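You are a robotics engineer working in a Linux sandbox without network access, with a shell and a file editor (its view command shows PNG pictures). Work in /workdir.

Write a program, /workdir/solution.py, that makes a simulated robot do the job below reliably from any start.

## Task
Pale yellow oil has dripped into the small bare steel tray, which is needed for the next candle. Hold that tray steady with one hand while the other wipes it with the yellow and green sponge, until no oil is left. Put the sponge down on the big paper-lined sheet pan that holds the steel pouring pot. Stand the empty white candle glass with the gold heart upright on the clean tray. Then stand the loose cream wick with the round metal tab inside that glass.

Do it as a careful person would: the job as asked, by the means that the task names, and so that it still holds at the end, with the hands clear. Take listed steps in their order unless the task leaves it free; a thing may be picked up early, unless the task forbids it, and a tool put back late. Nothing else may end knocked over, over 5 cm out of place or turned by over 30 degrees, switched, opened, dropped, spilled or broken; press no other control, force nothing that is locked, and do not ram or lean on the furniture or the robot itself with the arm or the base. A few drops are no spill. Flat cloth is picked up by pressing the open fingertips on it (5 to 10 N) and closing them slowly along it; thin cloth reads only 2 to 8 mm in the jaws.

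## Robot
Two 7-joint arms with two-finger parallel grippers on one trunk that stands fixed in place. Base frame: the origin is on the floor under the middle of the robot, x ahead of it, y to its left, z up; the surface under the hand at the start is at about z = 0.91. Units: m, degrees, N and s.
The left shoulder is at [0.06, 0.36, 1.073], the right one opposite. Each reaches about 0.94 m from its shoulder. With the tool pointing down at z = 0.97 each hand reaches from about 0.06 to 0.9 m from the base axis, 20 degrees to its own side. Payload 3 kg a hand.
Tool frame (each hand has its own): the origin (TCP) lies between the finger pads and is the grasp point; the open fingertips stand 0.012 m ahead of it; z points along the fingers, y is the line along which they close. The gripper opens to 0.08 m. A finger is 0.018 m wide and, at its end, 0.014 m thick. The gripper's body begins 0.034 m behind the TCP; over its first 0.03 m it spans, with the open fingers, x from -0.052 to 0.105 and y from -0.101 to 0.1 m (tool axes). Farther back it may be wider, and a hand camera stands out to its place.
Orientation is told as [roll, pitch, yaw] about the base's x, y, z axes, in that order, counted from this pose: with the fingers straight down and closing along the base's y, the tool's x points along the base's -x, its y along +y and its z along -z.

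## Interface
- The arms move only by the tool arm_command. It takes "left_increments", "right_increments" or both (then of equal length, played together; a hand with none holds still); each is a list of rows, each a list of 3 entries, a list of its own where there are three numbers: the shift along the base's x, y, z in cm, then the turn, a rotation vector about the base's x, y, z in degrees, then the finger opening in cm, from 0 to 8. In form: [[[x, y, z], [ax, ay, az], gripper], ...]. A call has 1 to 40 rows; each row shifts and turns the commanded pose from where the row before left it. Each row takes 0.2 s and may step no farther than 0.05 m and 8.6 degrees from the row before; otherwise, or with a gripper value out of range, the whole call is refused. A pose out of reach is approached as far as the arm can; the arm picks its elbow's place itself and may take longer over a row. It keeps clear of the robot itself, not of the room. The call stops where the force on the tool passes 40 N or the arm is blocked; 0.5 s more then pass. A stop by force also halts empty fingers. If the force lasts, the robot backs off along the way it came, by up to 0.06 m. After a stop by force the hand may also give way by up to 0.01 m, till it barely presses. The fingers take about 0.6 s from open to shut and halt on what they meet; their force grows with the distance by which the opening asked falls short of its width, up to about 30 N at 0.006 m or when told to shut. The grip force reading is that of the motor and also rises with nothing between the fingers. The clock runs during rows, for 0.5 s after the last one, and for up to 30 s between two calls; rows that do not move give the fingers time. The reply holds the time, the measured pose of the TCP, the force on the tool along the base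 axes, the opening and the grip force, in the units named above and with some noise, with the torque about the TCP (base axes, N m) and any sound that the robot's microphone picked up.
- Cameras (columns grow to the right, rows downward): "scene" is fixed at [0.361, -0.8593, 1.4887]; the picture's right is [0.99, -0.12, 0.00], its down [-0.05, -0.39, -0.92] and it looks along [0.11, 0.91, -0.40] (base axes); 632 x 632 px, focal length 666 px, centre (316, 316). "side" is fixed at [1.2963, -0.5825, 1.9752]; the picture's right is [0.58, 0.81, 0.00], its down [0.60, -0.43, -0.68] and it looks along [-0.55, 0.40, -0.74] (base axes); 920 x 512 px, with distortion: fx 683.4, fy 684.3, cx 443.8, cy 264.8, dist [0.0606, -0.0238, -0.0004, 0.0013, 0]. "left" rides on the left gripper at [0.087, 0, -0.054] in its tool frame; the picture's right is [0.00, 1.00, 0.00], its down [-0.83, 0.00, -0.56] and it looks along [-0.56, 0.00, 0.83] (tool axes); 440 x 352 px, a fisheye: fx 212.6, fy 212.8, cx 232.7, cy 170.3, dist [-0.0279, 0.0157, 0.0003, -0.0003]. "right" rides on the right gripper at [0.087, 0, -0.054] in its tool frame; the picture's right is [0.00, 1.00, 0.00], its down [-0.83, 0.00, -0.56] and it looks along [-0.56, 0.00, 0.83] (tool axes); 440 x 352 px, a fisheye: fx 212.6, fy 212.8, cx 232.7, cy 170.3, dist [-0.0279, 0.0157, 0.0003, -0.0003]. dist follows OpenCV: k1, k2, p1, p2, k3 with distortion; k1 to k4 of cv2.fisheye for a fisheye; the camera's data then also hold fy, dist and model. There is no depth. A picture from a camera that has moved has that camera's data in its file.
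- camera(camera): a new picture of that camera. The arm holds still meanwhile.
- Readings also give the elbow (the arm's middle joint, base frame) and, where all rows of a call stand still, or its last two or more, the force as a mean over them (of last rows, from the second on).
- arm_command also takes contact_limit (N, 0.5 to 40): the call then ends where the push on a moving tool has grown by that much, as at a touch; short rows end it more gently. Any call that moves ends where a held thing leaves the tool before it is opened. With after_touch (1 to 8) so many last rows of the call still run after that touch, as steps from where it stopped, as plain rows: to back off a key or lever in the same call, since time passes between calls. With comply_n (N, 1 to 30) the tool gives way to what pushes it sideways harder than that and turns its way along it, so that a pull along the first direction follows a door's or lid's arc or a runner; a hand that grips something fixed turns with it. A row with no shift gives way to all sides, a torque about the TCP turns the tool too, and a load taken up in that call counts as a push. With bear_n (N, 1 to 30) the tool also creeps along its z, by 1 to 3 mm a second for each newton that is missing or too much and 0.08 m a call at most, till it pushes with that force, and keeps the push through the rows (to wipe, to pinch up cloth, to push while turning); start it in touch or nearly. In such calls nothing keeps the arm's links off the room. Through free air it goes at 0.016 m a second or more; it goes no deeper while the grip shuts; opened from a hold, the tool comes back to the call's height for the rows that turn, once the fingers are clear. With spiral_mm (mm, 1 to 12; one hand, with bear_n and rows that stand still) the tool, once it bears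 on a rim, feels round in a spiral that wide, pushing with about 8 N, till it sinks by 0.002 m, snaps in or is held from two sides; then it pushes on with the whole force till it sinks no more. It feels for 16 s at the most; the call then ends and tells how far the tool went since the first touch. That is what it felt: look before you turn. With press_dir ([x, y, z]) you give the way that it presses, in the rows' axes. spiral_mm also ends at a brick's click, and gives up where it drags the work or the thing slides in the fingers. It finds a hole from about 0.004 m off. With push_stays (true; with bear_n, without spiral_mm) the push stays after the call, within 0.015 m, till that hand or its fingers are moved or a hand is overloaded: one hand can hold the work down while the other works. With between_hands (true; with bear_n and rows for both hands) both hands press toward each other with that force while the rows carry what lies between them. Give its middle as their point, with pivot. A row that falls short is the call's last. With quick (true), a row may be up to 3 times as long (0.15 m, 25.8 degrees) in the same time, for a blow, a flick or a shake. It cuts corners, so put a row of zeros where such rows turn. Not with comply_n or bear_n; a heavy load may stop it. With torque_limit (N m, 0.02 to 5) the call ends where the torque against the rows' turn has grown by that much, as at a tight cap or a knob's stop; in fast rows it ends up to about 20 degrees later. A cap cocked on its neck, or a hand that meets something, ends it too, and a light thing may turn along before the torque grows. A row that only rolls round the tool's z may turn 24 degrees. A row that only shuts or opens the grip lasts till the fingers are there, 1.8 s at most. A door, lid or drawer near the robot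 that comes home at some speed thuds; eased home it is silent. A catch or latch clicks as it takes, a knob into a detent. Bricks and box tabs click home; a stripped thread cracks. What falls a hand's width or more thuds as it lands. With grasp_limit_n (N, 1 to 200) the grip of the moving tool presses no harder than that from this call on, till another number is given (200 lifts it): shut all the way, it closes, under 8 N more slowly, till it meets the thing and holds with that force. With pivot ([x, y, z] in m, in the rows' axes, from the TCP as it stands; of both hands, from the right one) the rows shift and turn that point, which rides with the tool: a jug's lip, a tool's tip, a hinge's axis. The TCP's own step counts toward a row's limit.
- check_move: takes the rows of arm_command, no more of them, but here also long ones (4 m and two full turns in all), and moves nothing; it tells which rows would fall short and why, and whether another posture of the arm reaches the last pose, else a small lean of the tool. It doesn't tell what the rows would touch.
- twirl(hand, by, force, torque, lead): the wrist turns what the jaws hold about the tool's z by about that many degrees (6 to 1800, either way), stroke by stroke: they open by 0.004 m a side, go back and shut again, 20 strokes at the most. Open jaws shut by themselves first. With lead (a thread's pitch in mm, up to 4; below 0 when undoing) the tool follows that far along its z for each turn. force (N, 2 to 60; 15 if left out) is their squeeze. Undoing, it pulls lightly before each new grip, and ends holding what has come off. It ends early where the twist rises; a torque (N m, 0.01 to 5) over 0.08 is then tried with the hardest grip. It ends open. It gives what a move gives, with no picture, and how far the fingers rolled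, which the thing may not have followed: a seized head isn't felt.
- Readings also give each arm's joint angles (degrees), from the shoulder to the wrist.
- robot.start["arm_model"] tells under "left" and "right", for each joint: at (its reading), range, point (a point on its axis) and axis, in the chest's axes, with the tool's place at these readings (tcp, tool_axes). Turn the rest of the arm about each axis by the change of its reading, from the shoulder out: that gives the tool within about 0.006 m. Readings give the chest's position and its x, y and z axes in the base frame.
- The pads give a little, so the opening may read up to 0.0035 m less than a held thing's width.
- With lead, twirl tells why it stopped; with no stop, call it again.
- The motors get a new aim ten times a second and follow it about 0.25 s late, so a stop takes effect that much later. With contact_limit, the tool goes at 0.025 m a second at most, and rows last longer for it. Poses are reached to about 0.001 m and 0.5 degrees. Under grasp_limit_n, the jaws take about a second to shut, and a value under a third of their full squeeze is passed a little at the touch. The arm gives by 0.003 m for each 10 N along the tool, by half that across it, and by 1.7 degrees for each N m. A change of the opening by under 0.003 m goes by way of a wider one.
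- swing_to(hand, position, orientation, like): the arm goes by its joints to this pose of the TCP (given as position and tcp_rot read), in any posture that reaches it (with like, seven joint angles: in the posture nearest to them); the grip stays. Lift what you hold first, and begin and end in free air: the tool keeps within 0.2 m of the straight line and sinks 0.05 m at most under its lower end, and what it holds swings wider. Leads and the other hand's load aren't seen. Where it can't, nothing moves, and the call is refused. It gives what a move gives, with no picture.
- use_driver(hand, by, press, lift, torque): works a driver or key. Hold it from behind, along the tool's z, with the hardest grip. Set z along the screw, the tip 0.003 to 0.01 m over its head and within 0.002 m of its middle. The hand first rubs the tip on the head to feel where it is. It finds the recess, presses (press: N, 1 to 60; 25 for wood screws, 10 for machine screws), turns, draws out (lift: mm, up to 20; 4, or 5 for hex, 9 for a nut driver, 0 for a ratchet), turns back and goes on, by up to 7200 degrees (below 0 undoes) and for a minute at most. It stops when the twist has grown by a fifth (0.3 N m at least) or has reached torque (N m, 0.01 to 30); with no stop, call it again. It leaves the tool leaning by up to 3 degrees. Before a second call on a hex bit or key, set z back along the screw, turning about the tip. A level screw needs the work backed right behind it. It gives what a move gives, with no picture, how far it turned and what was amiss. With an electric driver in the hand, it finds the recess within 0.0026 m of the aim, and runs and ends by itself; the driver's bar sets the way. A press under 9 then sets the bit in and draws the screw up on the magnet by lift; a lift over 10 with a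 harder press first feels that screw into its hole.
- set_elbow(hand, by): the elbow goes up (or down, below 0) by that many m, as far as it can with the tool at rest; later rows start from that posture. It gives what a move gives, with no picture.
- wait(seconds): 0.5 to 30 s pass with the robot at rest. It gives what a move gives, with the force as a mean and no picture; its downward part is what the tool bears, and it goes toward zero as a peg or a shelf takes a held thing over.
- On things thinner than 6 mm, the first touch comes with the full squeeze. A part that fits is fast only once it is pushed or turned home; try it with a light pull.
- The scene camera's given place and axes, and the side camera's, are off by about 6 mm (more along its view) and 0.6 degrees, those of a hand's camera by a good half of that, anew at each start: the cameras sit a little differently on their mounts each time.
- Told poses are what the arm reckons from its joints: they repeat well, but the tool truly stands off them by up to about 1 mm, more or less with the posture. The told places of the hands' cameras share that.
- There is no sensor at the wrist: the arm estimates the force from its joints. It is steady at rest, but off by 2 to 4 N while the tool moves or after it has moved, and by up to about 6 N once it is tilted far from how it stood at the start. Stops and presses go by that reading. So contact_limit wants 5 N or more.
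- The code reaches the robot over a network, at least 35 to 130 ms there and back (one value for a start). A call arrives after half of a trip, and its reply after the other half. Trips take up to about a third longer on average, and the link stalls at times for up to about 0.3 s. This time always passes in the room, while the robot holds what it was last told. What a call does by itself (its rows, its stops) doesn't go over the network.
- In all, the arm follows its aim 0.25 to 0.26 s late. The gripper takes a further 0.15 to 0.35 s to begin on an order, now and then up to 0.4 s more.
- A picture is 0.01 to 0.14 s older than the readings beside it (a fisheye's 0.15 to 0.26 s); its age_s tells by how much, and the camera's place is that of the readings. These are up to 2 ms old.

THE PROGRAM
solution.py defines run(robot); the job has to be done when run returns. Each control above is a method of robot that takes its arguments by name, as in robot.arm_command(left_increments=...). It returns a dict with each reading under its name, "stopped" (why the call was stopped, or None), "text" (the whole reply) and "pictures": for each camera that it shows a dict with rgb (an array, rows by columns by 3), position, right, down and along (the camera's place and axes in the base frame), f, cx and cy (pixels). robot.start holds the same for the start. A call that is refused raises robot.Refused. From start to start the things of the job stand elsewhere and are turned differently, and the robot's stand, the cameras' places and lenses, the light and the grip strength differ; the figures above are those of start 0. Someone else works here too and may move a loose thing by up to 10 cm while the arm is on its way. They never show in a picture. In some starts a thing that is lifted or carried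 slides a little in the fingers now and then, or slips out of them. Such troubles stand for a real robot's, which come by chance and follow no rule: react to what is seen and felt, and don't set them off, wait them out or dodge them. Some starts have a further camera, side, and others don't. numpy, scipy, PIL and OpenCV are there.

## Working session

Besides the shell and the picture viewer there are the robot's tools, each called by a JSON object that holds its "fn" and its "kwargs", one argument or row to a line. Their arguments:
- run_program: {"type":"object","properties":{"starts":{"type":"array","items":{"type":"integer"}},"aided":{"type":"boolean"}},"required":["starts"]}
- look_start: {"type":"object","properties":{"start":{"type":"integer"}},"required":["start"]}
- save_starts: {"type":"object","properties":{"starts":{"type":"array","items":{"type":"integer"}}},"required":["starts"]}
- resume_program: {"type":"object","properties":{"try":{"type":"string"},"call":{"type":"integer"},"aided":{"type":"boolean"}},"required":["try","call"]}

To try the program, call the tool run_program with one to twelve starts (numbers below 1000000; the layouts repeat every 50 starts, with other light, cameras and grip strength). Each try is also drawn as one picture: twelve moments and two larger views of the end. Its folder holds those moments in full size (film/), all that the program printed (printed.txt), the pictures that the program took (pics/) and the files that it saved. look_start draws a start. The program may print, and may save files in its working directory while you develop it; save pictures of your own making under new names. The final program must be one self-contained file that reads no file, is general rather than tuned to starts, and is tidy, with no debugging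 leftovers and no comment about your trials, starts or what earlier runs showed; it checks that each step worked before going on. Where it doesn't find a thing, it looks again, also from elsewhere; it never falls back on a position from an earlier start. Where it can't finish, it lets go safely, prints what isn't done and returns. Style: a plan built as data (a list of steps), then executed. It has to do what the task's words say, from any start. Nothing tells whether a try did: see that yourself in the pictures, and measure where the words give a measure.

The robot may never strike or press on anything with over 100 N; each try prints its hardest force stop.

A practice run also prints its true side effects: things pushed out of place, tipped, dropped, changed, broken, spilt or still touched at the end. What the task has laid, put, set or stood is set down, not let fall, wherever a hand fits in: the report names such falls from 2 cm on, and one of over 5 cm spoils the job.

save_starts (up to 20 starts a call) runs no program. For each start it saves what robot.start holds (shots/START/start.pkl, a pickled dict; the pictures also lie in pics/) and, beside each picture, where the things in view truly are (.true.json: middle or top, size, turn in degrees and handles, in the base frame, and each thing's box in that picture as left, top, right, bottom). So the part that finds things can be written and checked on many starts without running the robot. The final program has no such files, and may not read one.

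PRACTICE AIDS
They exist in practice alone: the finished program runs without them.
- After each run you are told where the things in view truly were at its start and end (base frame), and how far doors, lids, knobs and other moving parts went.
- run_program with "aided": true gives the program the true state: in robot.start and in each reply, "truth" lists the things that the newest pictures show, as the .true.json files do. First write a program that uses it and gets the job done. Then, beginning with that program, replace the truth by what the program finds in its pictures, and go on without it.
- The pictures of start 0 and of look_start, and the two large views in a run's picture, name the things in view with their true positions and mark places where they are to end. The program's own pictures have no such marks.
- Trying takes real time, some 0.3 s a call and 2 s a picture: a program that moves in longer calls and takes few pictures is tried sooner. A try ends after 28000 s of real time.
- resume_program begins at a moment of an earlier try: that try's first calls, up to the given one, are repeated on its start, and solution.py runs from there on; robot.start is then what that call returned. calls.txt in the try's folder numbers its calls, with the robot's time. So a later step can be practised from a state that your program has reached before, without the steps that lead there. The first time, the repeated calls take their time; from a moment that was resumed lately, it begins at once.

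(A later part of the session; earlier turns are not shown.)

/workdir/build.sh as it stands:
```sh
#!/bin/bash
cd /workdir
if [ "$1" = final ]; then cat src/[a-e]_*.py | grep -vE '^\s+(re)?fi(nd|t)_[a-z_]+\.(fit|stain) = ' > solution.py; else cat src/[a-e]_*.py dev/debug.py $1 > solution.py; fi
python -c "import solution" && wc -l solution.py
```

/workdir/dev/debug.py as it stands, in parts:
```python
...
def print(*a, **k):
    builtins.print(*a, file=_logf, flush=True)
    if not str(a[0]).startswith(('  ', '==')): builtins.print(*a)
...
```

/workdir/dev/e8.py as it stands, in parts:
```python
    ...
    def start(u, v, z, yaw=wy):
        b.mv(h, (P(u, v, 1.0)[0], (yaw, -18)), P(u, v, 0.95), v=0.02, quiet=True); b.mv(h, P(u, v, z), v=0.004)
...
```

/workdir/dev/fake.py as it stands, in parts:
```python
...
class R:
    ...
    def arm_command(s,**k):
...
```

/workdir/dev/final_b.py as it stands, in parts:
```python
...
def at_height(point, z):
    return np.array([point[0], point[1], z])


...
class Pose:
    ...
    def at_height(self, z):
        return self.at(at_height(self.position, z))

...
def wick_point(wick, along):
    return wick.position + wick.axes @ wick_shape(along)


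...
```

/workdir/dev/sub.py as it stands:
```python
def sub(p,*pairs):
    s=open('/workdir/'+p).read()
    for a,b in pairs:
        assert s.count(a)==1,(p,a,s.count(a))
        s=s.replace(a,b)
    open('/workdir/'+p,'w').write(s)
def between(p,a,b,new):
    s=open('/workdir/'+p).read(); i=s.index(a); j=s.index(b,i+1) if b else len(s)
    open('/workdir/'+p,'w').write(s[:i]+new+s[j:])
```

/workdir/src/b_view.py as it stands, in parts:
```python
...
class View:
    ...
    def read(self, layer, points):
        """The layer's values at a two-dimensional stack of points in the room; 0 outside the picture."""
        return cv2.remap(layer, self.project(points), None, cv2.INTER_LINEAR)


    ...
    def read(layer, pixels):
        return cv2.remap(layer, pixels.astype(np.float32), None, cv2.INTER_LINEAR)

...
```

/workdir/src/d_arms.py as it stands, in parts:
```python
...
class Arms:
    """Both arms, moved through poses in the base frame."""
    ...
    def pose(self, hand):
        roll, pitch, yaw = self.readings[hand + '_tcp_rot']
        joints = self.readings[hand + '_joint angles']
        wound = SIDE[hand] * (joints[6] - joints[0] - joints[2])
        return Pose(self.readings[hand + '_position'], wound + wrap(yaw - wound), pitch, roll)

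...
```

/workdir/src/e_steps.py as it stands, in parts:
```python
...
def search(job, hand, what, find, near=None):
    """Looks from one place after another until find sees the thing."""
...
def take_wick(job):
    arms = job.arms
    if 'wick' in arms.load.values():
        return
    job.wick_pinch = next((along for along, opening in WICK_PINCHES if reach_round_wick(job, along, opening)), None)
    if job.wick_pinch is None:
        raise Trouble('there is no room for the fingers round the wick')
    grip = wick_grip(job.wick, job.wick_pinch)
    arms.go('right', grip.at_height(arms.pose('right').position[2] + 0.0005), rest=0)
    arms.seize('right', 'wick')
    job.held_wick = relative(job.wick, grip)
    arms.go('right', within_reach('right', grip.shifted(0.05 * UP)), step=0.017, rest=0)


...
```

{"fn": "resume_program", "kwargs": {
  "try": "064_start228",
  "call": 62,
  "aided": true
}}

```text
start 228: the program ran to its end; ended at 101 s after 2 calls; force stops 0; side effects: wick a1 is still touched; picture: runs/067_start228/film.png
truly, at the start (base frame, m): sponge middle [0.467, -0.154, 0.926]; drip tray middle [0.454, 0.12, 0.915], turned 126.0 degrees; front sheet pan top [0.785, -0.074, 0.912], turned -91.0 degrees; candle glass middle [0.766, -0.009, 0.956], turned -91.0 degrees; drip tray top [0.452, 0.118, 0.912], turned 126.0 degrees; tabbed wick middle [0.799, -0.077, 0.918], turned -91.0 degrees; curled label strip middle [0.682, 0.031, 0.927], turned -91.0 degrees; candle glass middle [0.768, 0.093, 0.956], turned -91.0 degrees; kitchen scale tare button middle [0.644, 0.465, 0.929], slid to -0.0 (shut 0.0, open 0.002); label drawer middle [0.537, 0.28, 0.829], slid to 0.0 (shut 0.0, open 0.3)
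truly, at the end (base frame, m): sponge middle [0.704, -0.148, 0.929]; drip tray middle [0.454, 0.12, 0.915], turned 126.0 degrees; front sheet pan top [0.785, -0.074, 0.912], turned -91.0 degrees; candle glass middle [0.458, 0.127, 0.957], turned -80.0 degrees; drip tray top [0.452, 0.118, 0.912], turned 126.0 degrees; tabbed wick middle [0.801, -0.081, 0.921], turned -90.0 degrees; sheet pan middle [0.785, -0.074, 0.923], turned -91.0 degrees; parchment liner middle [0.794, -0.074, 0.914], its own corners [[0.64, 0.137, 0.913], [0.636, -0.281, 0.913], [0.939, -0.263, 0.932], [0.943, 0.111, 0.93]], 100% lying open; stirring stick middle [0.788, -0.193, 0.914], turned -2.0 degrees; curled label strip middle [0.682, 0.031, 0.927], turned -91.0 degrees; stirring stick middle [0.79, -0.244, 0.914], turned -3.0 degrees; beaker middle [0.884, -0.186, 0.947], turned 95.0 degrees; pouring pot middle [0.869, 0.03, 0.972], turned 89.0 degrees; candle glass middle [0.768, 0.093, 0.956], turned -91.0 degrees; beaker middle [0.888, -0.243, 0.947], turned 95.0 degrees; beaker middle [1.071, -0.235, 0.947], turned -138.0 degrees
truly, parts that move: kitchen scale tare button slides from 0 (shut) to 2 (open) mm: -0 at the start, -0 to -0 on the way, -0 at the end; label drawer slides from 0 (shut) to 300 (open) mm: 0 at the start, 0 to 0 on the way, 0 at the end
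time_s: 100.1
left_position: [0.3797, 0.5005, 1.2199]
left_tcp_rot: [0.2, 0.1, -44.9]
left_wrist_force: [0.0, -0.2, -1.3]
left_mean force: [0.16, -0.11, -1.38]
left_moment: [-0.04, -0.08, 0.1]
left_grip_width: 0.0737
left_finger_force: 0.0
left_joint angles: [-0.2, -39.9, -16.5, 131.8, -10.7, 86.8, -57.2]
left_elbow: [-0.082, 0.3832, 1.366]
right_position: [0.7525, -0.0837, 0.9263]
right_tcp_rot: [0.1, -2.8, -14.0]
right_wrist_force: [-0.5, 0.2, 0.4]
right_mean force: [-0.01, 0.15, 1.13]
right_moment: [-0.21, -0.05, -0.19]
right_grip_width: 0.0
right_finger_force: 27.8
right_joint angles: [21.2, 42.8, 1.2, 77.1, -2.8, 57.9, 37.6]
right_elbow: [0.316, -0.259, 1.249]
right joints allow a turn about the tool's z of: [90.0, -270.0]
chest position: [0.0002, -0.0002, 1.073]
chest axes: [[1.0, 0.0, 0.0], [0.0, 1.0, 0.0], [0.0, 0.0, 1.0]]
None [([0.798, -0.08, 0.919], 93)]
time_s: 101.2
left_position: [0.3797, 0.5005, 1.2199]
left_tcp_rot: [0.2, 0.1, -44.9]
left_wrist_force: [0.3, -0.2, -1.4]
left_mean force: [0.06, -0.36, -1.39]
left_moment: [-0.02, -0.03, 0.06]
left_grip_width: 0.0737
left_finger_force: 0.0
left_joint angles: [-0.2, -39.9, -16.5, 131.8, -10.7, 86.8, -57.2]
left_elbow: [-0.082, 0.3832, 1.366]
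right_position: [0.7524, -0.0837, 0.9264]
right_tcp_rot: [0.1, -2.8, -14.0]
right_wrist_force: [-1.8, 0.3, 2.7]
right_mean force: [-0.24, 0.18, 0.22]
right_moment: [-0.13, 0.12, -0.16]
right_grip_width: 0.0
right_finger_force: 27.6
right_joint angles: [21.2, 42.7, 1.2, 77.1, -2.8, 57.9, 37.6]
right_elbow: [0.316, -0.259, 1.249]
right joints allow a turn about the tool's z of: [90.0, -270.0]
chest position: [0.0002, -0.0002, 1.073]
chest axes: [[1.0, 0.0, 0.0], [0.0, 1.0, 0.0], [0.0, 0.0, 1.0]]
```

{"fn": "resume_program", "kwargs": {
  "try": "064_start235",
  "call": 71,
  "aided": true
}}

```text
start 235: the program ran to its end; ended at 123 s after 2 calls; force stops 0; side effects: wick a1 is still touched; liner a is still touched; picture: runs/068_start235/film.png
truly, at the start (base frame, m): sponge middle [0.467, -0.163, 0.926]; drip tray middle [0.473, 0.113, 0.915], turned 150.0 degrees; front sheet pan top [0.785, -0.074, 0.912], turned -91.0 degrees; candle glass middle [0.766, -0.009, 0.956], turned -91.0 degrees; drip tray top [0.472, 0.11, 0.912], turned 150.0 degrees; tabbed wick middle [0.799, -0.077, 0.918], turned -91.0 degrees; curled label strip middle [0.682, 0.031, 0.927], turned -91.0 degrees; candle glass middle [0.768, 0.093, 0.956], turned -91.0 degrees
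truly, at the end (base frame, m): sponge middle [0.702, -0.145, 0.929]; drip tray middle [0.473, 0.113, 0.915], turned 150.0 degrees; front sheet pan top [0.785, -0.074, 0.912], turned -91.0 degrees; candle glass middle [0.473, 0.115, 0.957], turned -89.0 degrees; drip tray top [0.471, 0.11, 0.912], turned 150.0 degrees; tabbed wick middle [0.799, -0.076, 0.918], turned -89.0 degrees; sheet pan middle [0.785, -0.074, 0.923], turned -91.0 degrees; parchment liner middle [0.794, -0.074, 0.914], its own corners [[0.641, 0.137, 0.913], [0.635, -0.281, 0.913], [0.939, -0.263, 0.932], [0.943, 0.111, 0.931]], 100% lying open; stirring stick middle [0.788, -0.192, 0.914], turned -2.0 degrees; curled label strip middle [0.683, 0.032, 0.927], turned -91.0 degrees; stirring stick middle [0.79, -0.244, 0.914], turned -3.0 degrees; beaker middle [0.884, -0.186, 0.947], turned 95.0 degrees; candle glass middle [0.768, 0.093, 0.956], turned -91.0 degrees; pouring pot middle [0.869, 0.03, 0.972], turned 89.0 degrees; beaker middle [0.888, -0.243, 0.947], turned 95.0 degrees; beaker middle [1.071, -0.235, 0.947], turned -138.0 degrees
truly, parts that move: label drawer slides from 0 (shut) to 300 (open) mm: 0 at the start, 0 to 0 on the way, 0 at the end; tool drawer slides from 0 (shut) to 300 (open) mm: 0 at the start, 0 to 0 on the way, 0 at the end; kitchen scale tare button slides from 0 (shut) to 2 (open) mm: -0 at the start, -0 to -0 on the way, -0 at the end
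time_s: 121.4
left_position: [0.3802, 0.5, 1.2201]
left_tcp_rot: [-0.4, -0.1, -45.2]
left_wrist_force: [-0.6, -0.2, -1.8]
left_mean force: [-0.59, -0.1, -1.86]
left_moment: [0.06, -0.28, 0.01]
left_grip_width: 0.0737
left_finger_force: 0.0
left_joint angles: [-3.8, -38.9, -14.1, 131.6, -8.6, 86.8, -59.6]
left_elbow: [-0.0771, 0.371, 1.3687]
right_position: [0.7504, -0.0795, 0.9272]
right_tcp_rot: [-0.1, -2.9, -12.6]
right_wrist_force: [0.9, -0.5, -1.3]
right_mean force: [0.18, -0.63, -1.02]
right_moment: [-0.02, 0.06, 0.05]
right_grip_width: 0.0019
right_finger_force: 4.7
right_joint angles: [21.0, 42.6, 1.9, 77.2, -3.6, 57.9, 36.9]
right_elbow: [0.3152, -0.2591, 1.2498]
right joints allow a turn about the tool's z of: [90.0, -260.0]
chest position: [-0.0, 0.0001, 1.0732]
chest axes: [[1.0, 0.0, 0.0], [0.0, 1.0, 0.0], [0.0, 0.0, 1.0]]
None [([0.799, -0.076, 0.918], 93)]
time_s: 122.6
left_position: [0.3802, 0.5, 1.2201]
left_tcp_rot: [-0.4, -0.1, -45.3]
left_wrist_force: [-0.6, -0.2, -1.8]
left_mean force: [-0.62, -0.2, -1.74]
left_moment: [0.07, -0.28, 0.03]
left_grip_width: 0.0737
left_finger_force: 0.1
left_joint angles: [-3.8, -38.9, -14.1, 131.6, -8.6, 86.8, -59.6]
left_elbow: [-0.0771, 0.371, 1.3687]
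right_position: [0.7504, -0.0795, 0.9272]
right_tcp_rot: [-0.1, -2.9, -12.6]
right_wrist_force: [0.6, 0.1, -1.0]
right_mean force: [1.04, -0.03, -1.03]
right_moment: [-0.07, 0.04, 0.07]
right_grip_width: 0.0019
right_finger_force: 5.2
right_joint angles: [21.0, 42.6, 1.9, 77.2, -3.6, 57.9, 36.9]
right_elbow: [0.3152, -0.2591, 1.2498]
right joints allow a turn about the tool's z of: [90.0, -260.0]
chest position: [-0.0, 0.0001, 1.0732]
chest axes: [[1.0, 0.0, 0.0], [0.0, 1.0, 0.0], [0.0, 0.0, 1.0]]
```

```bash
cd /workdir; python - <<'EOF'
import cv2, numpy as np, glob
ims=[cv2.imread(f) for f in ['runs/067_start228/p.png','runs/066_start228/p1.png']+sorted(glob.glob('runs/068_start235/p.png'))]
ims=[cv2.resize(i[130:330,130:330],None,fx=2.6,fy=2.6,interpolation=cv2.INTER_CUBIC) for i in ims if i is not None]
cv2.imwrite('/tmp/m.png',np.hstack(ims))
EOF
```

```text
(no output)
```

View /tmp/m.png

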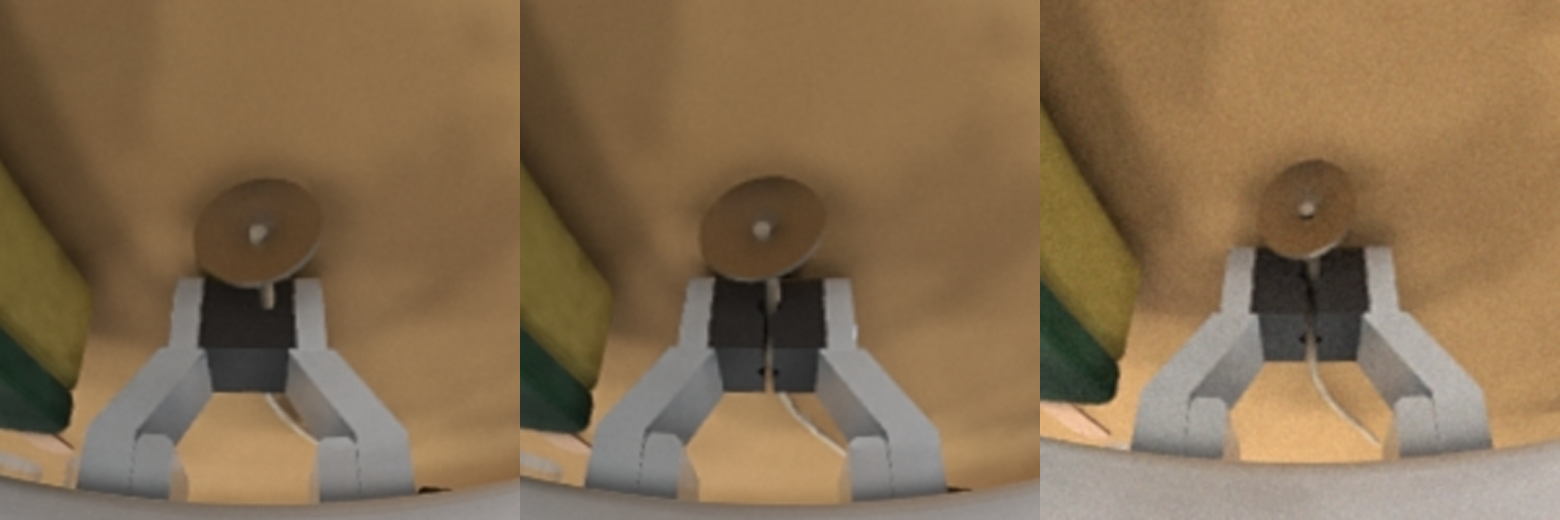

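```bash
cd /workdir; cat > solution.py <<'EOF'
import cv2, numpy as np
def run(robot):
    rng = np.random.default_rng(1)
    z = [[0,0,0],[0,0,0]]
    side = np.array([np.sin(np.radians(14)), np.cos(np.radians(14)), 0])
    out = []
    t0 = robot.start['time_s']
    for k in range(40):
        r = robot.arm_command(right_increments=[z+[0]]*2)
        out.append((round(r['time_s']-t0,1), r['right_position'][2], r['right_grip_width'], r['right_finger_force'], r['stopped'] or ''))
        if r['right_grip_width'] < 0.0003:
            break
        robot.arm_command(right_increments=[z+[2.4]]*2)
        d = side * (0.3 if k % 2 else -0.3) * rng.uniform(0.6, 1.4)
        d[2] = 100 * (0.9264 + rng.uniform(0, 0.0008) - r['right_position'][2])
        t0 = robot.arm_command(right_increments=[[d.tolist(), [0,0,0], 2.4]])['time_s']
    for o in out: print(*o)
EOF
```

```text
(no output)
```

{"fn": "resume_program", "kwargs": {
  "try": "064_start228",
  "call": 61
}}

```text
start 228: the program ran to its end; ended at 269 s after 120 calls; force stops 0; side effects: none; picture: runs/069_start228/film.png
truly, at the start (base frame, m): sponge middle [0.467, -0.154, 0.926]; drip tray middle [0.454, 0.12, 0.915], turned 126.0 degrees; front sheet pan top [0.785, -0.074, 0.912], turned -91.0 degrees; candle glass middle [0.766, -0.009, 0.956], turned -91.0 degrees; drip tray top [0.452, 0.118, 0.912], turned 126.0 degrees; tabbed wick middle [0.799, -0.077, 0.918], turned -91.0 degrees; curled label strip middle [0.682, 0.031, 0.927], turned -91.0 degrees; candle glass middle [0.768, 0.093, 0.956], turned -91.0 degrees; kitchen scale tare button middle [0.644, 0.465, 0.929], slid to -0.0 (shut 0.0, open 0.002); label drawer middle [0.537, 0.28, 0.829], slid to 0.0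 (shut 0.0, open 0.3)
truly, at the end (base frame, m): sponge middle [0.704, -0.15, 0.929]; drip tray middle [0.454, 0.12, 0.915], turned 126.0 degrees; front sheet pan top [0.785, -0.074, 0.912], turned -91.0 degrees; candle glass middle [0.458, 0.127, 0.957], turned -80.0 degrees; drip tray top [0.452, 0.118, 0.912], turned 126.0 degrees; tabbed wick middle [0.795, -0.113, 0.918], turned 63.0 degrees; sheet pan middle [0.785, -0.074, 0.923], turned -91.0 degrees; parchment liner middle [0.793, -0.074, 0.914], its own corners [[0.64, 0.137, 0.913], [0.635, -0.281, 0.913], [0.939, -0.262, 0.932], [0.943, 0.112, 0.93]], 99% lying open; stirring stick middle [0.766, -0.192, 0.915], turned 93.0 degrees; stirring stick middle [0.775, -0.19, 0.914], turned 9.0 degrees; curled label strip middle [0.683, 0.031, 0.927], turned -91.0 degrees; beaker middle [0.884, -0.187, 0.947], turned 94.0 degrees; pouring pot middle [0.869, 0.032, 0.972], turned 89.0 degrees; candle glass middle [0.768, 0.093, 0.956], turned -91.0 degrees; beaker middle [0.888, -0.243, 0.947], turned 95.0 degrees; beaker middle [1.071, -0.235, 0.947], turned -138.0 degrees
truly, parts that move: kitchen scale tare button slides from 0 (shut) to 2 (open) mm: -0 at the start, -0 to -0 on the way, -0 at the end; label drawer slides from 0 (shut) to 300 (open) mm: 0 at the start, 0 to 0 on the way, 0 at the end
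1.4 0.9263 0.0013 34.7 
1.4 0.9275 0.0011 35.4 
1.4 0.927 0.0013 34.8 
1.3 0.9273 0.0013 34.7 
1.4 0.9263 0.0013 34.7 
1.4 0.9267 0.0013 34.6 
1.4 0.9266 0.0013 35.1 
1.2 0.9266 0.0013 35.1 
1.3 0.9272 0.0013 35.1 
1.4 0.9271 0.0013 34.7 
1.3 0.9264 0.0013 35.2 
1.4 0.9265 0.0013 34.5 
1.4 0.9275 0.0011 34.6 
1.4 0.9268 0.0013 35.2 
1.9 0.926 0.0013 35.1 
1.4 0.9279 0.0011 34.9 
2.0 0.9264 0.0013 34.7 
1.3 0.927 0.0013 35.2 
1.4 0.9266 0.0013 35.0 
1.3 0.927 0.0013 35.0 
2.2 0.9264 0.0013 35.1 
1.3 0.9273 0.0013 35.0 
1.4 0.9269 0.0013 35.5 
1.4 0.9266 0.0013 35.1 
1.4 0.9267 0.0013 35.0 
1.3 0.9276 0.0013 34.7 
1.4 0.9263 0.0013 35.6 
1.4 0.9273 0.0013 35.2 
2.0 0.9262 0.0013 35.0 
1.3 0.9277 0.0011 34.8 
1.4 0.9264 0.0013 35.4 
1.4 0.9263 0.0013 35.2 
1.4 0.9274 0.0013 35.1 
1.4 0.9264 0.0013 34.7 
1.4 0.9266 0.0013 35.1 
1.4 0.9278 0.0011 34.5 
1.4 0.9263 0.0013 35.9 
1.4 0.9272 0.0013 34.5 
2.6 0.9263 0.0013 35.5 
1.3 0.927 0.0013 34.8
```

```bash
cd /workdir; ls runs/069_start228/film; uptime
```

```text
00_98s.png
01_109s.png
02_115s.png
03_129s.png
04_144s.png
05_155s.png
06_176s.png
07_186s.png
08_207s.png
09_232s.png
10_245s.png
11_269s.png
 05:51:46 up 17:25,  0 users,  load average: 0.01, 0.00, 0.00
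```

View /workdir/runs/069_start228/film.png

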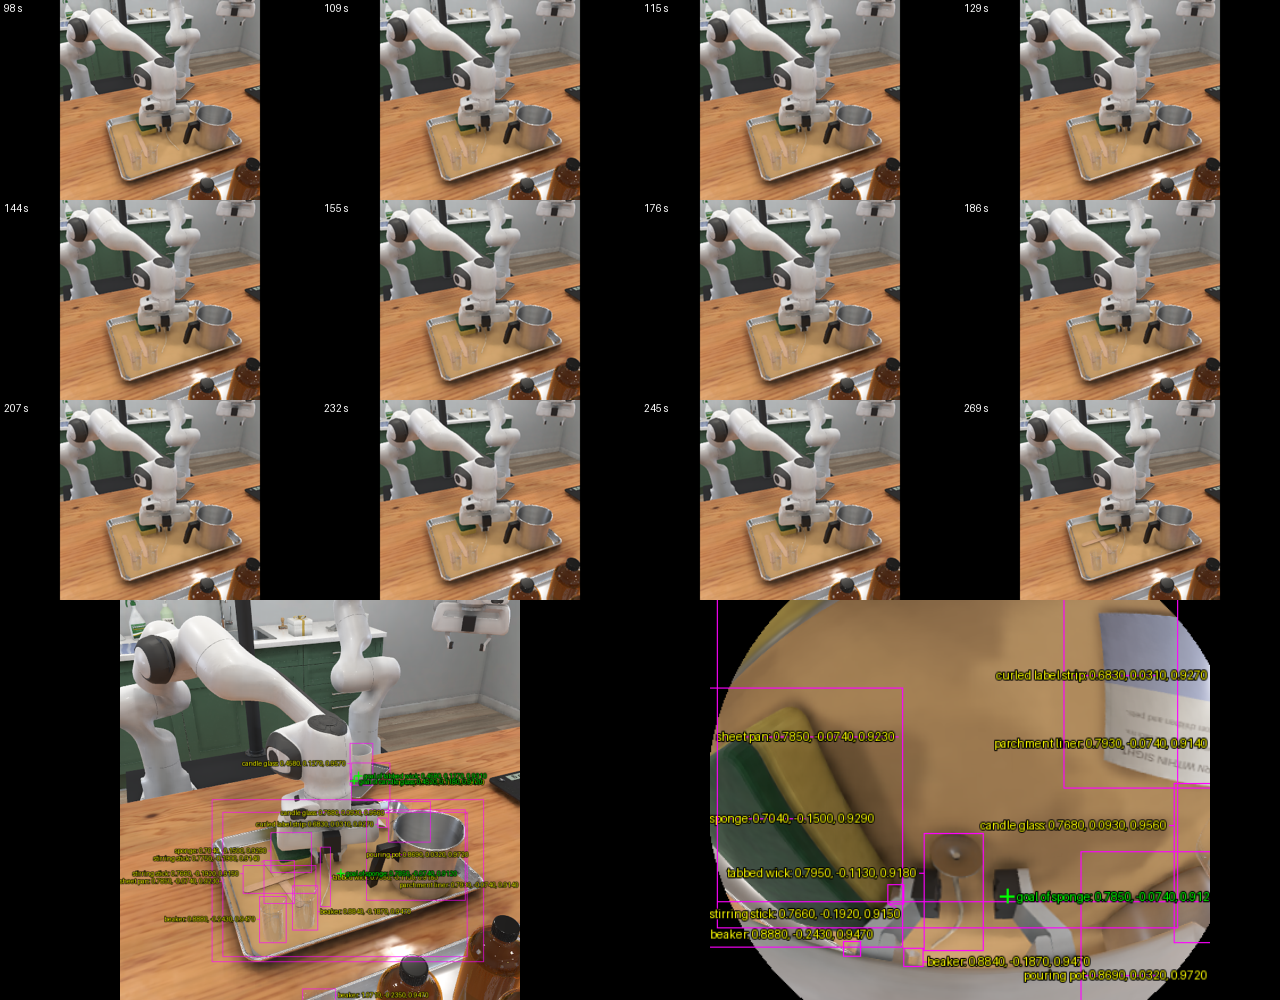

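```bash
cd /workdir; python - <<'EOF'
import re,glob
rows=[]
for f in sorted(glob.glob('runs/0[3-6]*_start*/log.txt')):
    L=open(f).read().split('\n')
    on=False
    for i,l in enumerate(L):
        if l.startswith('== '): on=l.startswith('== take_wick t')
        if on and 'contact_limit' in l and ' r n' in l and i+3<len(L):
            g=lambda s:(re.search(r'^\s+([\d.]+) r n\d+ \[(.*?)\] \[(.*?)\].* w ([\d.]+) ([\d.]+)',s))
            a,b=g(l),g(L[i+1]); c=g(L[i+2]); d=g(L[i+3])
            if a and b and c:
                z=lambda m:float(m.group(2).split(',')[2])
                closing = c if z(c)<0.93 else None
                last = d if closing and d else c
                rows.append((f[5:17],z(a),round(1000*(z(b)-z(a)),1),b.group(3).split(',')[1].strip(),round(float(last.group(1))-float(b.group(1)),1),last.group(4),last.group(5)))
for r in rows: print(*r)
EOF
```

```text
031_start19/ 0.9266 0.0 -3.0 2.6 0.0013 33.9
031_start20/ 0.9265 -0.2 -3.0 2.6 0.0014 34.6
031_start24/ 0.926 0.3 -3.0 2.5 0.0015 21.0
031_start27/ 0.9263 -0.2 -3.0 3.0 0.0015 20.9
035_start0/l 0.9262 0.0 -3.0 2.6 0.0014 29.5
035_start2/l 0.9255 -0.1 -3.0 2.8 0.0014 36.9
035_start3/l 0.9265 0.0 -3.0 2.6 0.0014 30.4
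035_start7/l 0.9261 0.0 -3.0 3.1 0.0014 33.5
035_start70/ 0.9266 -0.1 -3.0 2.7 0.0013 43.1
035_start74/ 0.9263 0.0 -3.0 2.6 0.0014 38.1
038_start20/ 0.9262 0.3 -3.0 2.9 0.0014 34.9
038_start24/ 0.926 0.1 -3.0 2.8 0.0015 21.0
038_start29/ 0.9262 0.1 -3.0 2.5 0.0022 24.1
038_start5/l 0.9269 0.0 -3.0 3.1 0.0014 25.1
038_start58/ 0.927 0.0 -3.0 3.3 0.0011 43.0
038_start7/l 0.9259 0.0 -3.0 3.1 0.0014 33.1
039_start51/ 0.9256 -0.2 -3.0 3.4 0.0015 26.1
039_start51/ 0.9254 0.8 -3.0 2.6 0.0015 25.5
039_start54/ 0.9261 0.4 -3.0 2.5 0.0014 40.2
039_start61/ 0.927 0.2 -7.0 2.5 0.0013 28.8
040_start54/ 0.9262 0.1 -3.0 2.7 0.0014 40.1
040_start61/ 0.9269 0.1 -7.0 2.7 0.0013 28.2
040_start61/ 0.9274 0.0 -9.0 6.9 0.0036 11.5
040_start62/ 0.9262 0.2 -3.0 3.0 0.0015 25.9
040_start62/ 0.9263 0.2 -3.0 2.4 0.0015 25.9
040_start62/ 0.9229 -0.2 -3.0 2.8 0.0015 25.4
040_start66/ 0.9267 0.0 -3.0 3.6 0.0016 34.2
040_start66/ 0.9298 0.0 -3.0 2.9 0.0012 34.2
040_start66/ 0.9229 0.0 -3.0 2.9 0.0016 33.7
042_start30/ 0.9264 -0.2 -3.0 2.5 0.0012 39.1
042_start34/ 0.9256 0.1 -3.0 3.1 0.0015 21.7
055_start103 0.924 0.1 -3.0 7.2 0.0017 6.2
055_start108 0.9262 0.0 -3.0 2.9 0.0013 39.8
055_start121 0.926 0.1 -3.0 2.9 0.0014 32.8
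055_start125 0.9262 0.0 -3.0 2.9 0.0013 37.1
055_start80/ 0.927 -0.2 -3.0 2.6 0.0014 44.0
055_start84/ 0.9264 0.0 -3.0 2.3 0.0013 36.0
059_start104 0.9262 0.2 -3.0 2.9 0.0013 44.9
059_start116 0.9262 0.0 -3.0 2.6 0.0015 22.1
059_start127 0.9263 0.0 -3.0 2.6 0.0013 38.7
059_start133 0.9263 0.0 -3.0 3.2 0.0015 24.4
059_start134 0.9264 0.5 -4.0 2.5 0.0015 24.2
059_start152 0.9271 -0.1 -3.0 2.6 0.0014 29.6
059_start156 0.926 0.0 -3.0 3.1 0.0014 29.5
059_start164 0.9265 0.0 -2.0 2.6 0.0015 43.3
064_start206 0.9266 -0.3 -3.0 2.6 0.0015 34.8
064_start209 0.926 -0.2 -3.0 3.0 0.0016 20.5
064_start211 0.9265 -0.2 -7.0 3.1 0.0013 44.8
064_start213 0.9256 0.2 -3.0 2.5 0.0014 31.8
064_start215 0.9265 -0.1 -3.0 2.6 0.0013 36.8
064_start217 0.9258 0.3 -3.0 7.0 0.0018 4.5
064_start219 0.9269 -0.1 -3.0 2.8 0.0014 28.0
064_start222 0.9267 0.0 -3.0 2.7 0.0013 45.2
064_start226 0.9267 0.1 -3.0 2.5 0.0014 37.3
064_start231 0.9268 0.3 -2.0 2.3 0.0014 29.4
064_start235 0.9269 0.0 -3.0 7.1 0.0021 0.3
```

```bash
cd /workdir/dev; python - <<'EOF'
from sub import sub
sub('src/e_steps.py',
("""    arms.go('right', grip.at_height(arms.pose('right').position[2] + 0.0005), rest=0)
""","""    clearance = 0.22 * (wick_point(job.wick, job.wick_pinch)[2] - FLOOR_Z)      # the tips mustn't rub on the paper
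    arms.go('right', grip.at_height(arms.pose('right').position[2] + clearance), step=0.004, rest=0)
"""))
EOF
cat >> debug.py <<'EOF'
_open0 = Arms.set_opening
def _open(self, hand, opening, rest=1):
    t = self.readings['time_s']; _open0(self, hand, opening, rest); L = self.readings
    if opening < 0.001: print('   %6.1f %s shut in %.1f s' % (L['time_s'], hand[0], L['time_s'] - t), L[hand + '_position'], 'w', L[hand + '_grip_width'], L[hand + '_finger_force'])
Arms.set_opening = _open
EOF
cd ..; ./build.sh; python -c "import solution" ; rm -f log.txt; ls runs | sed 's/.*start//' | sort -n | uniq | tr '\n' ' '
```

```text
1540 solution.py
0 1 2 3 4 5 6 7 8 9 10 11 12 13 14 15 16 17 18 19 20 21 22 23 24 25 26 27 28 29 30 31 32 33 34 35 51 54 58 61 62 66 70 74 80 84 103 104 108 116 121 125 127 133 134 152 156 164 206 209 211 213 215 217 219 222 226 228 231 235 
```

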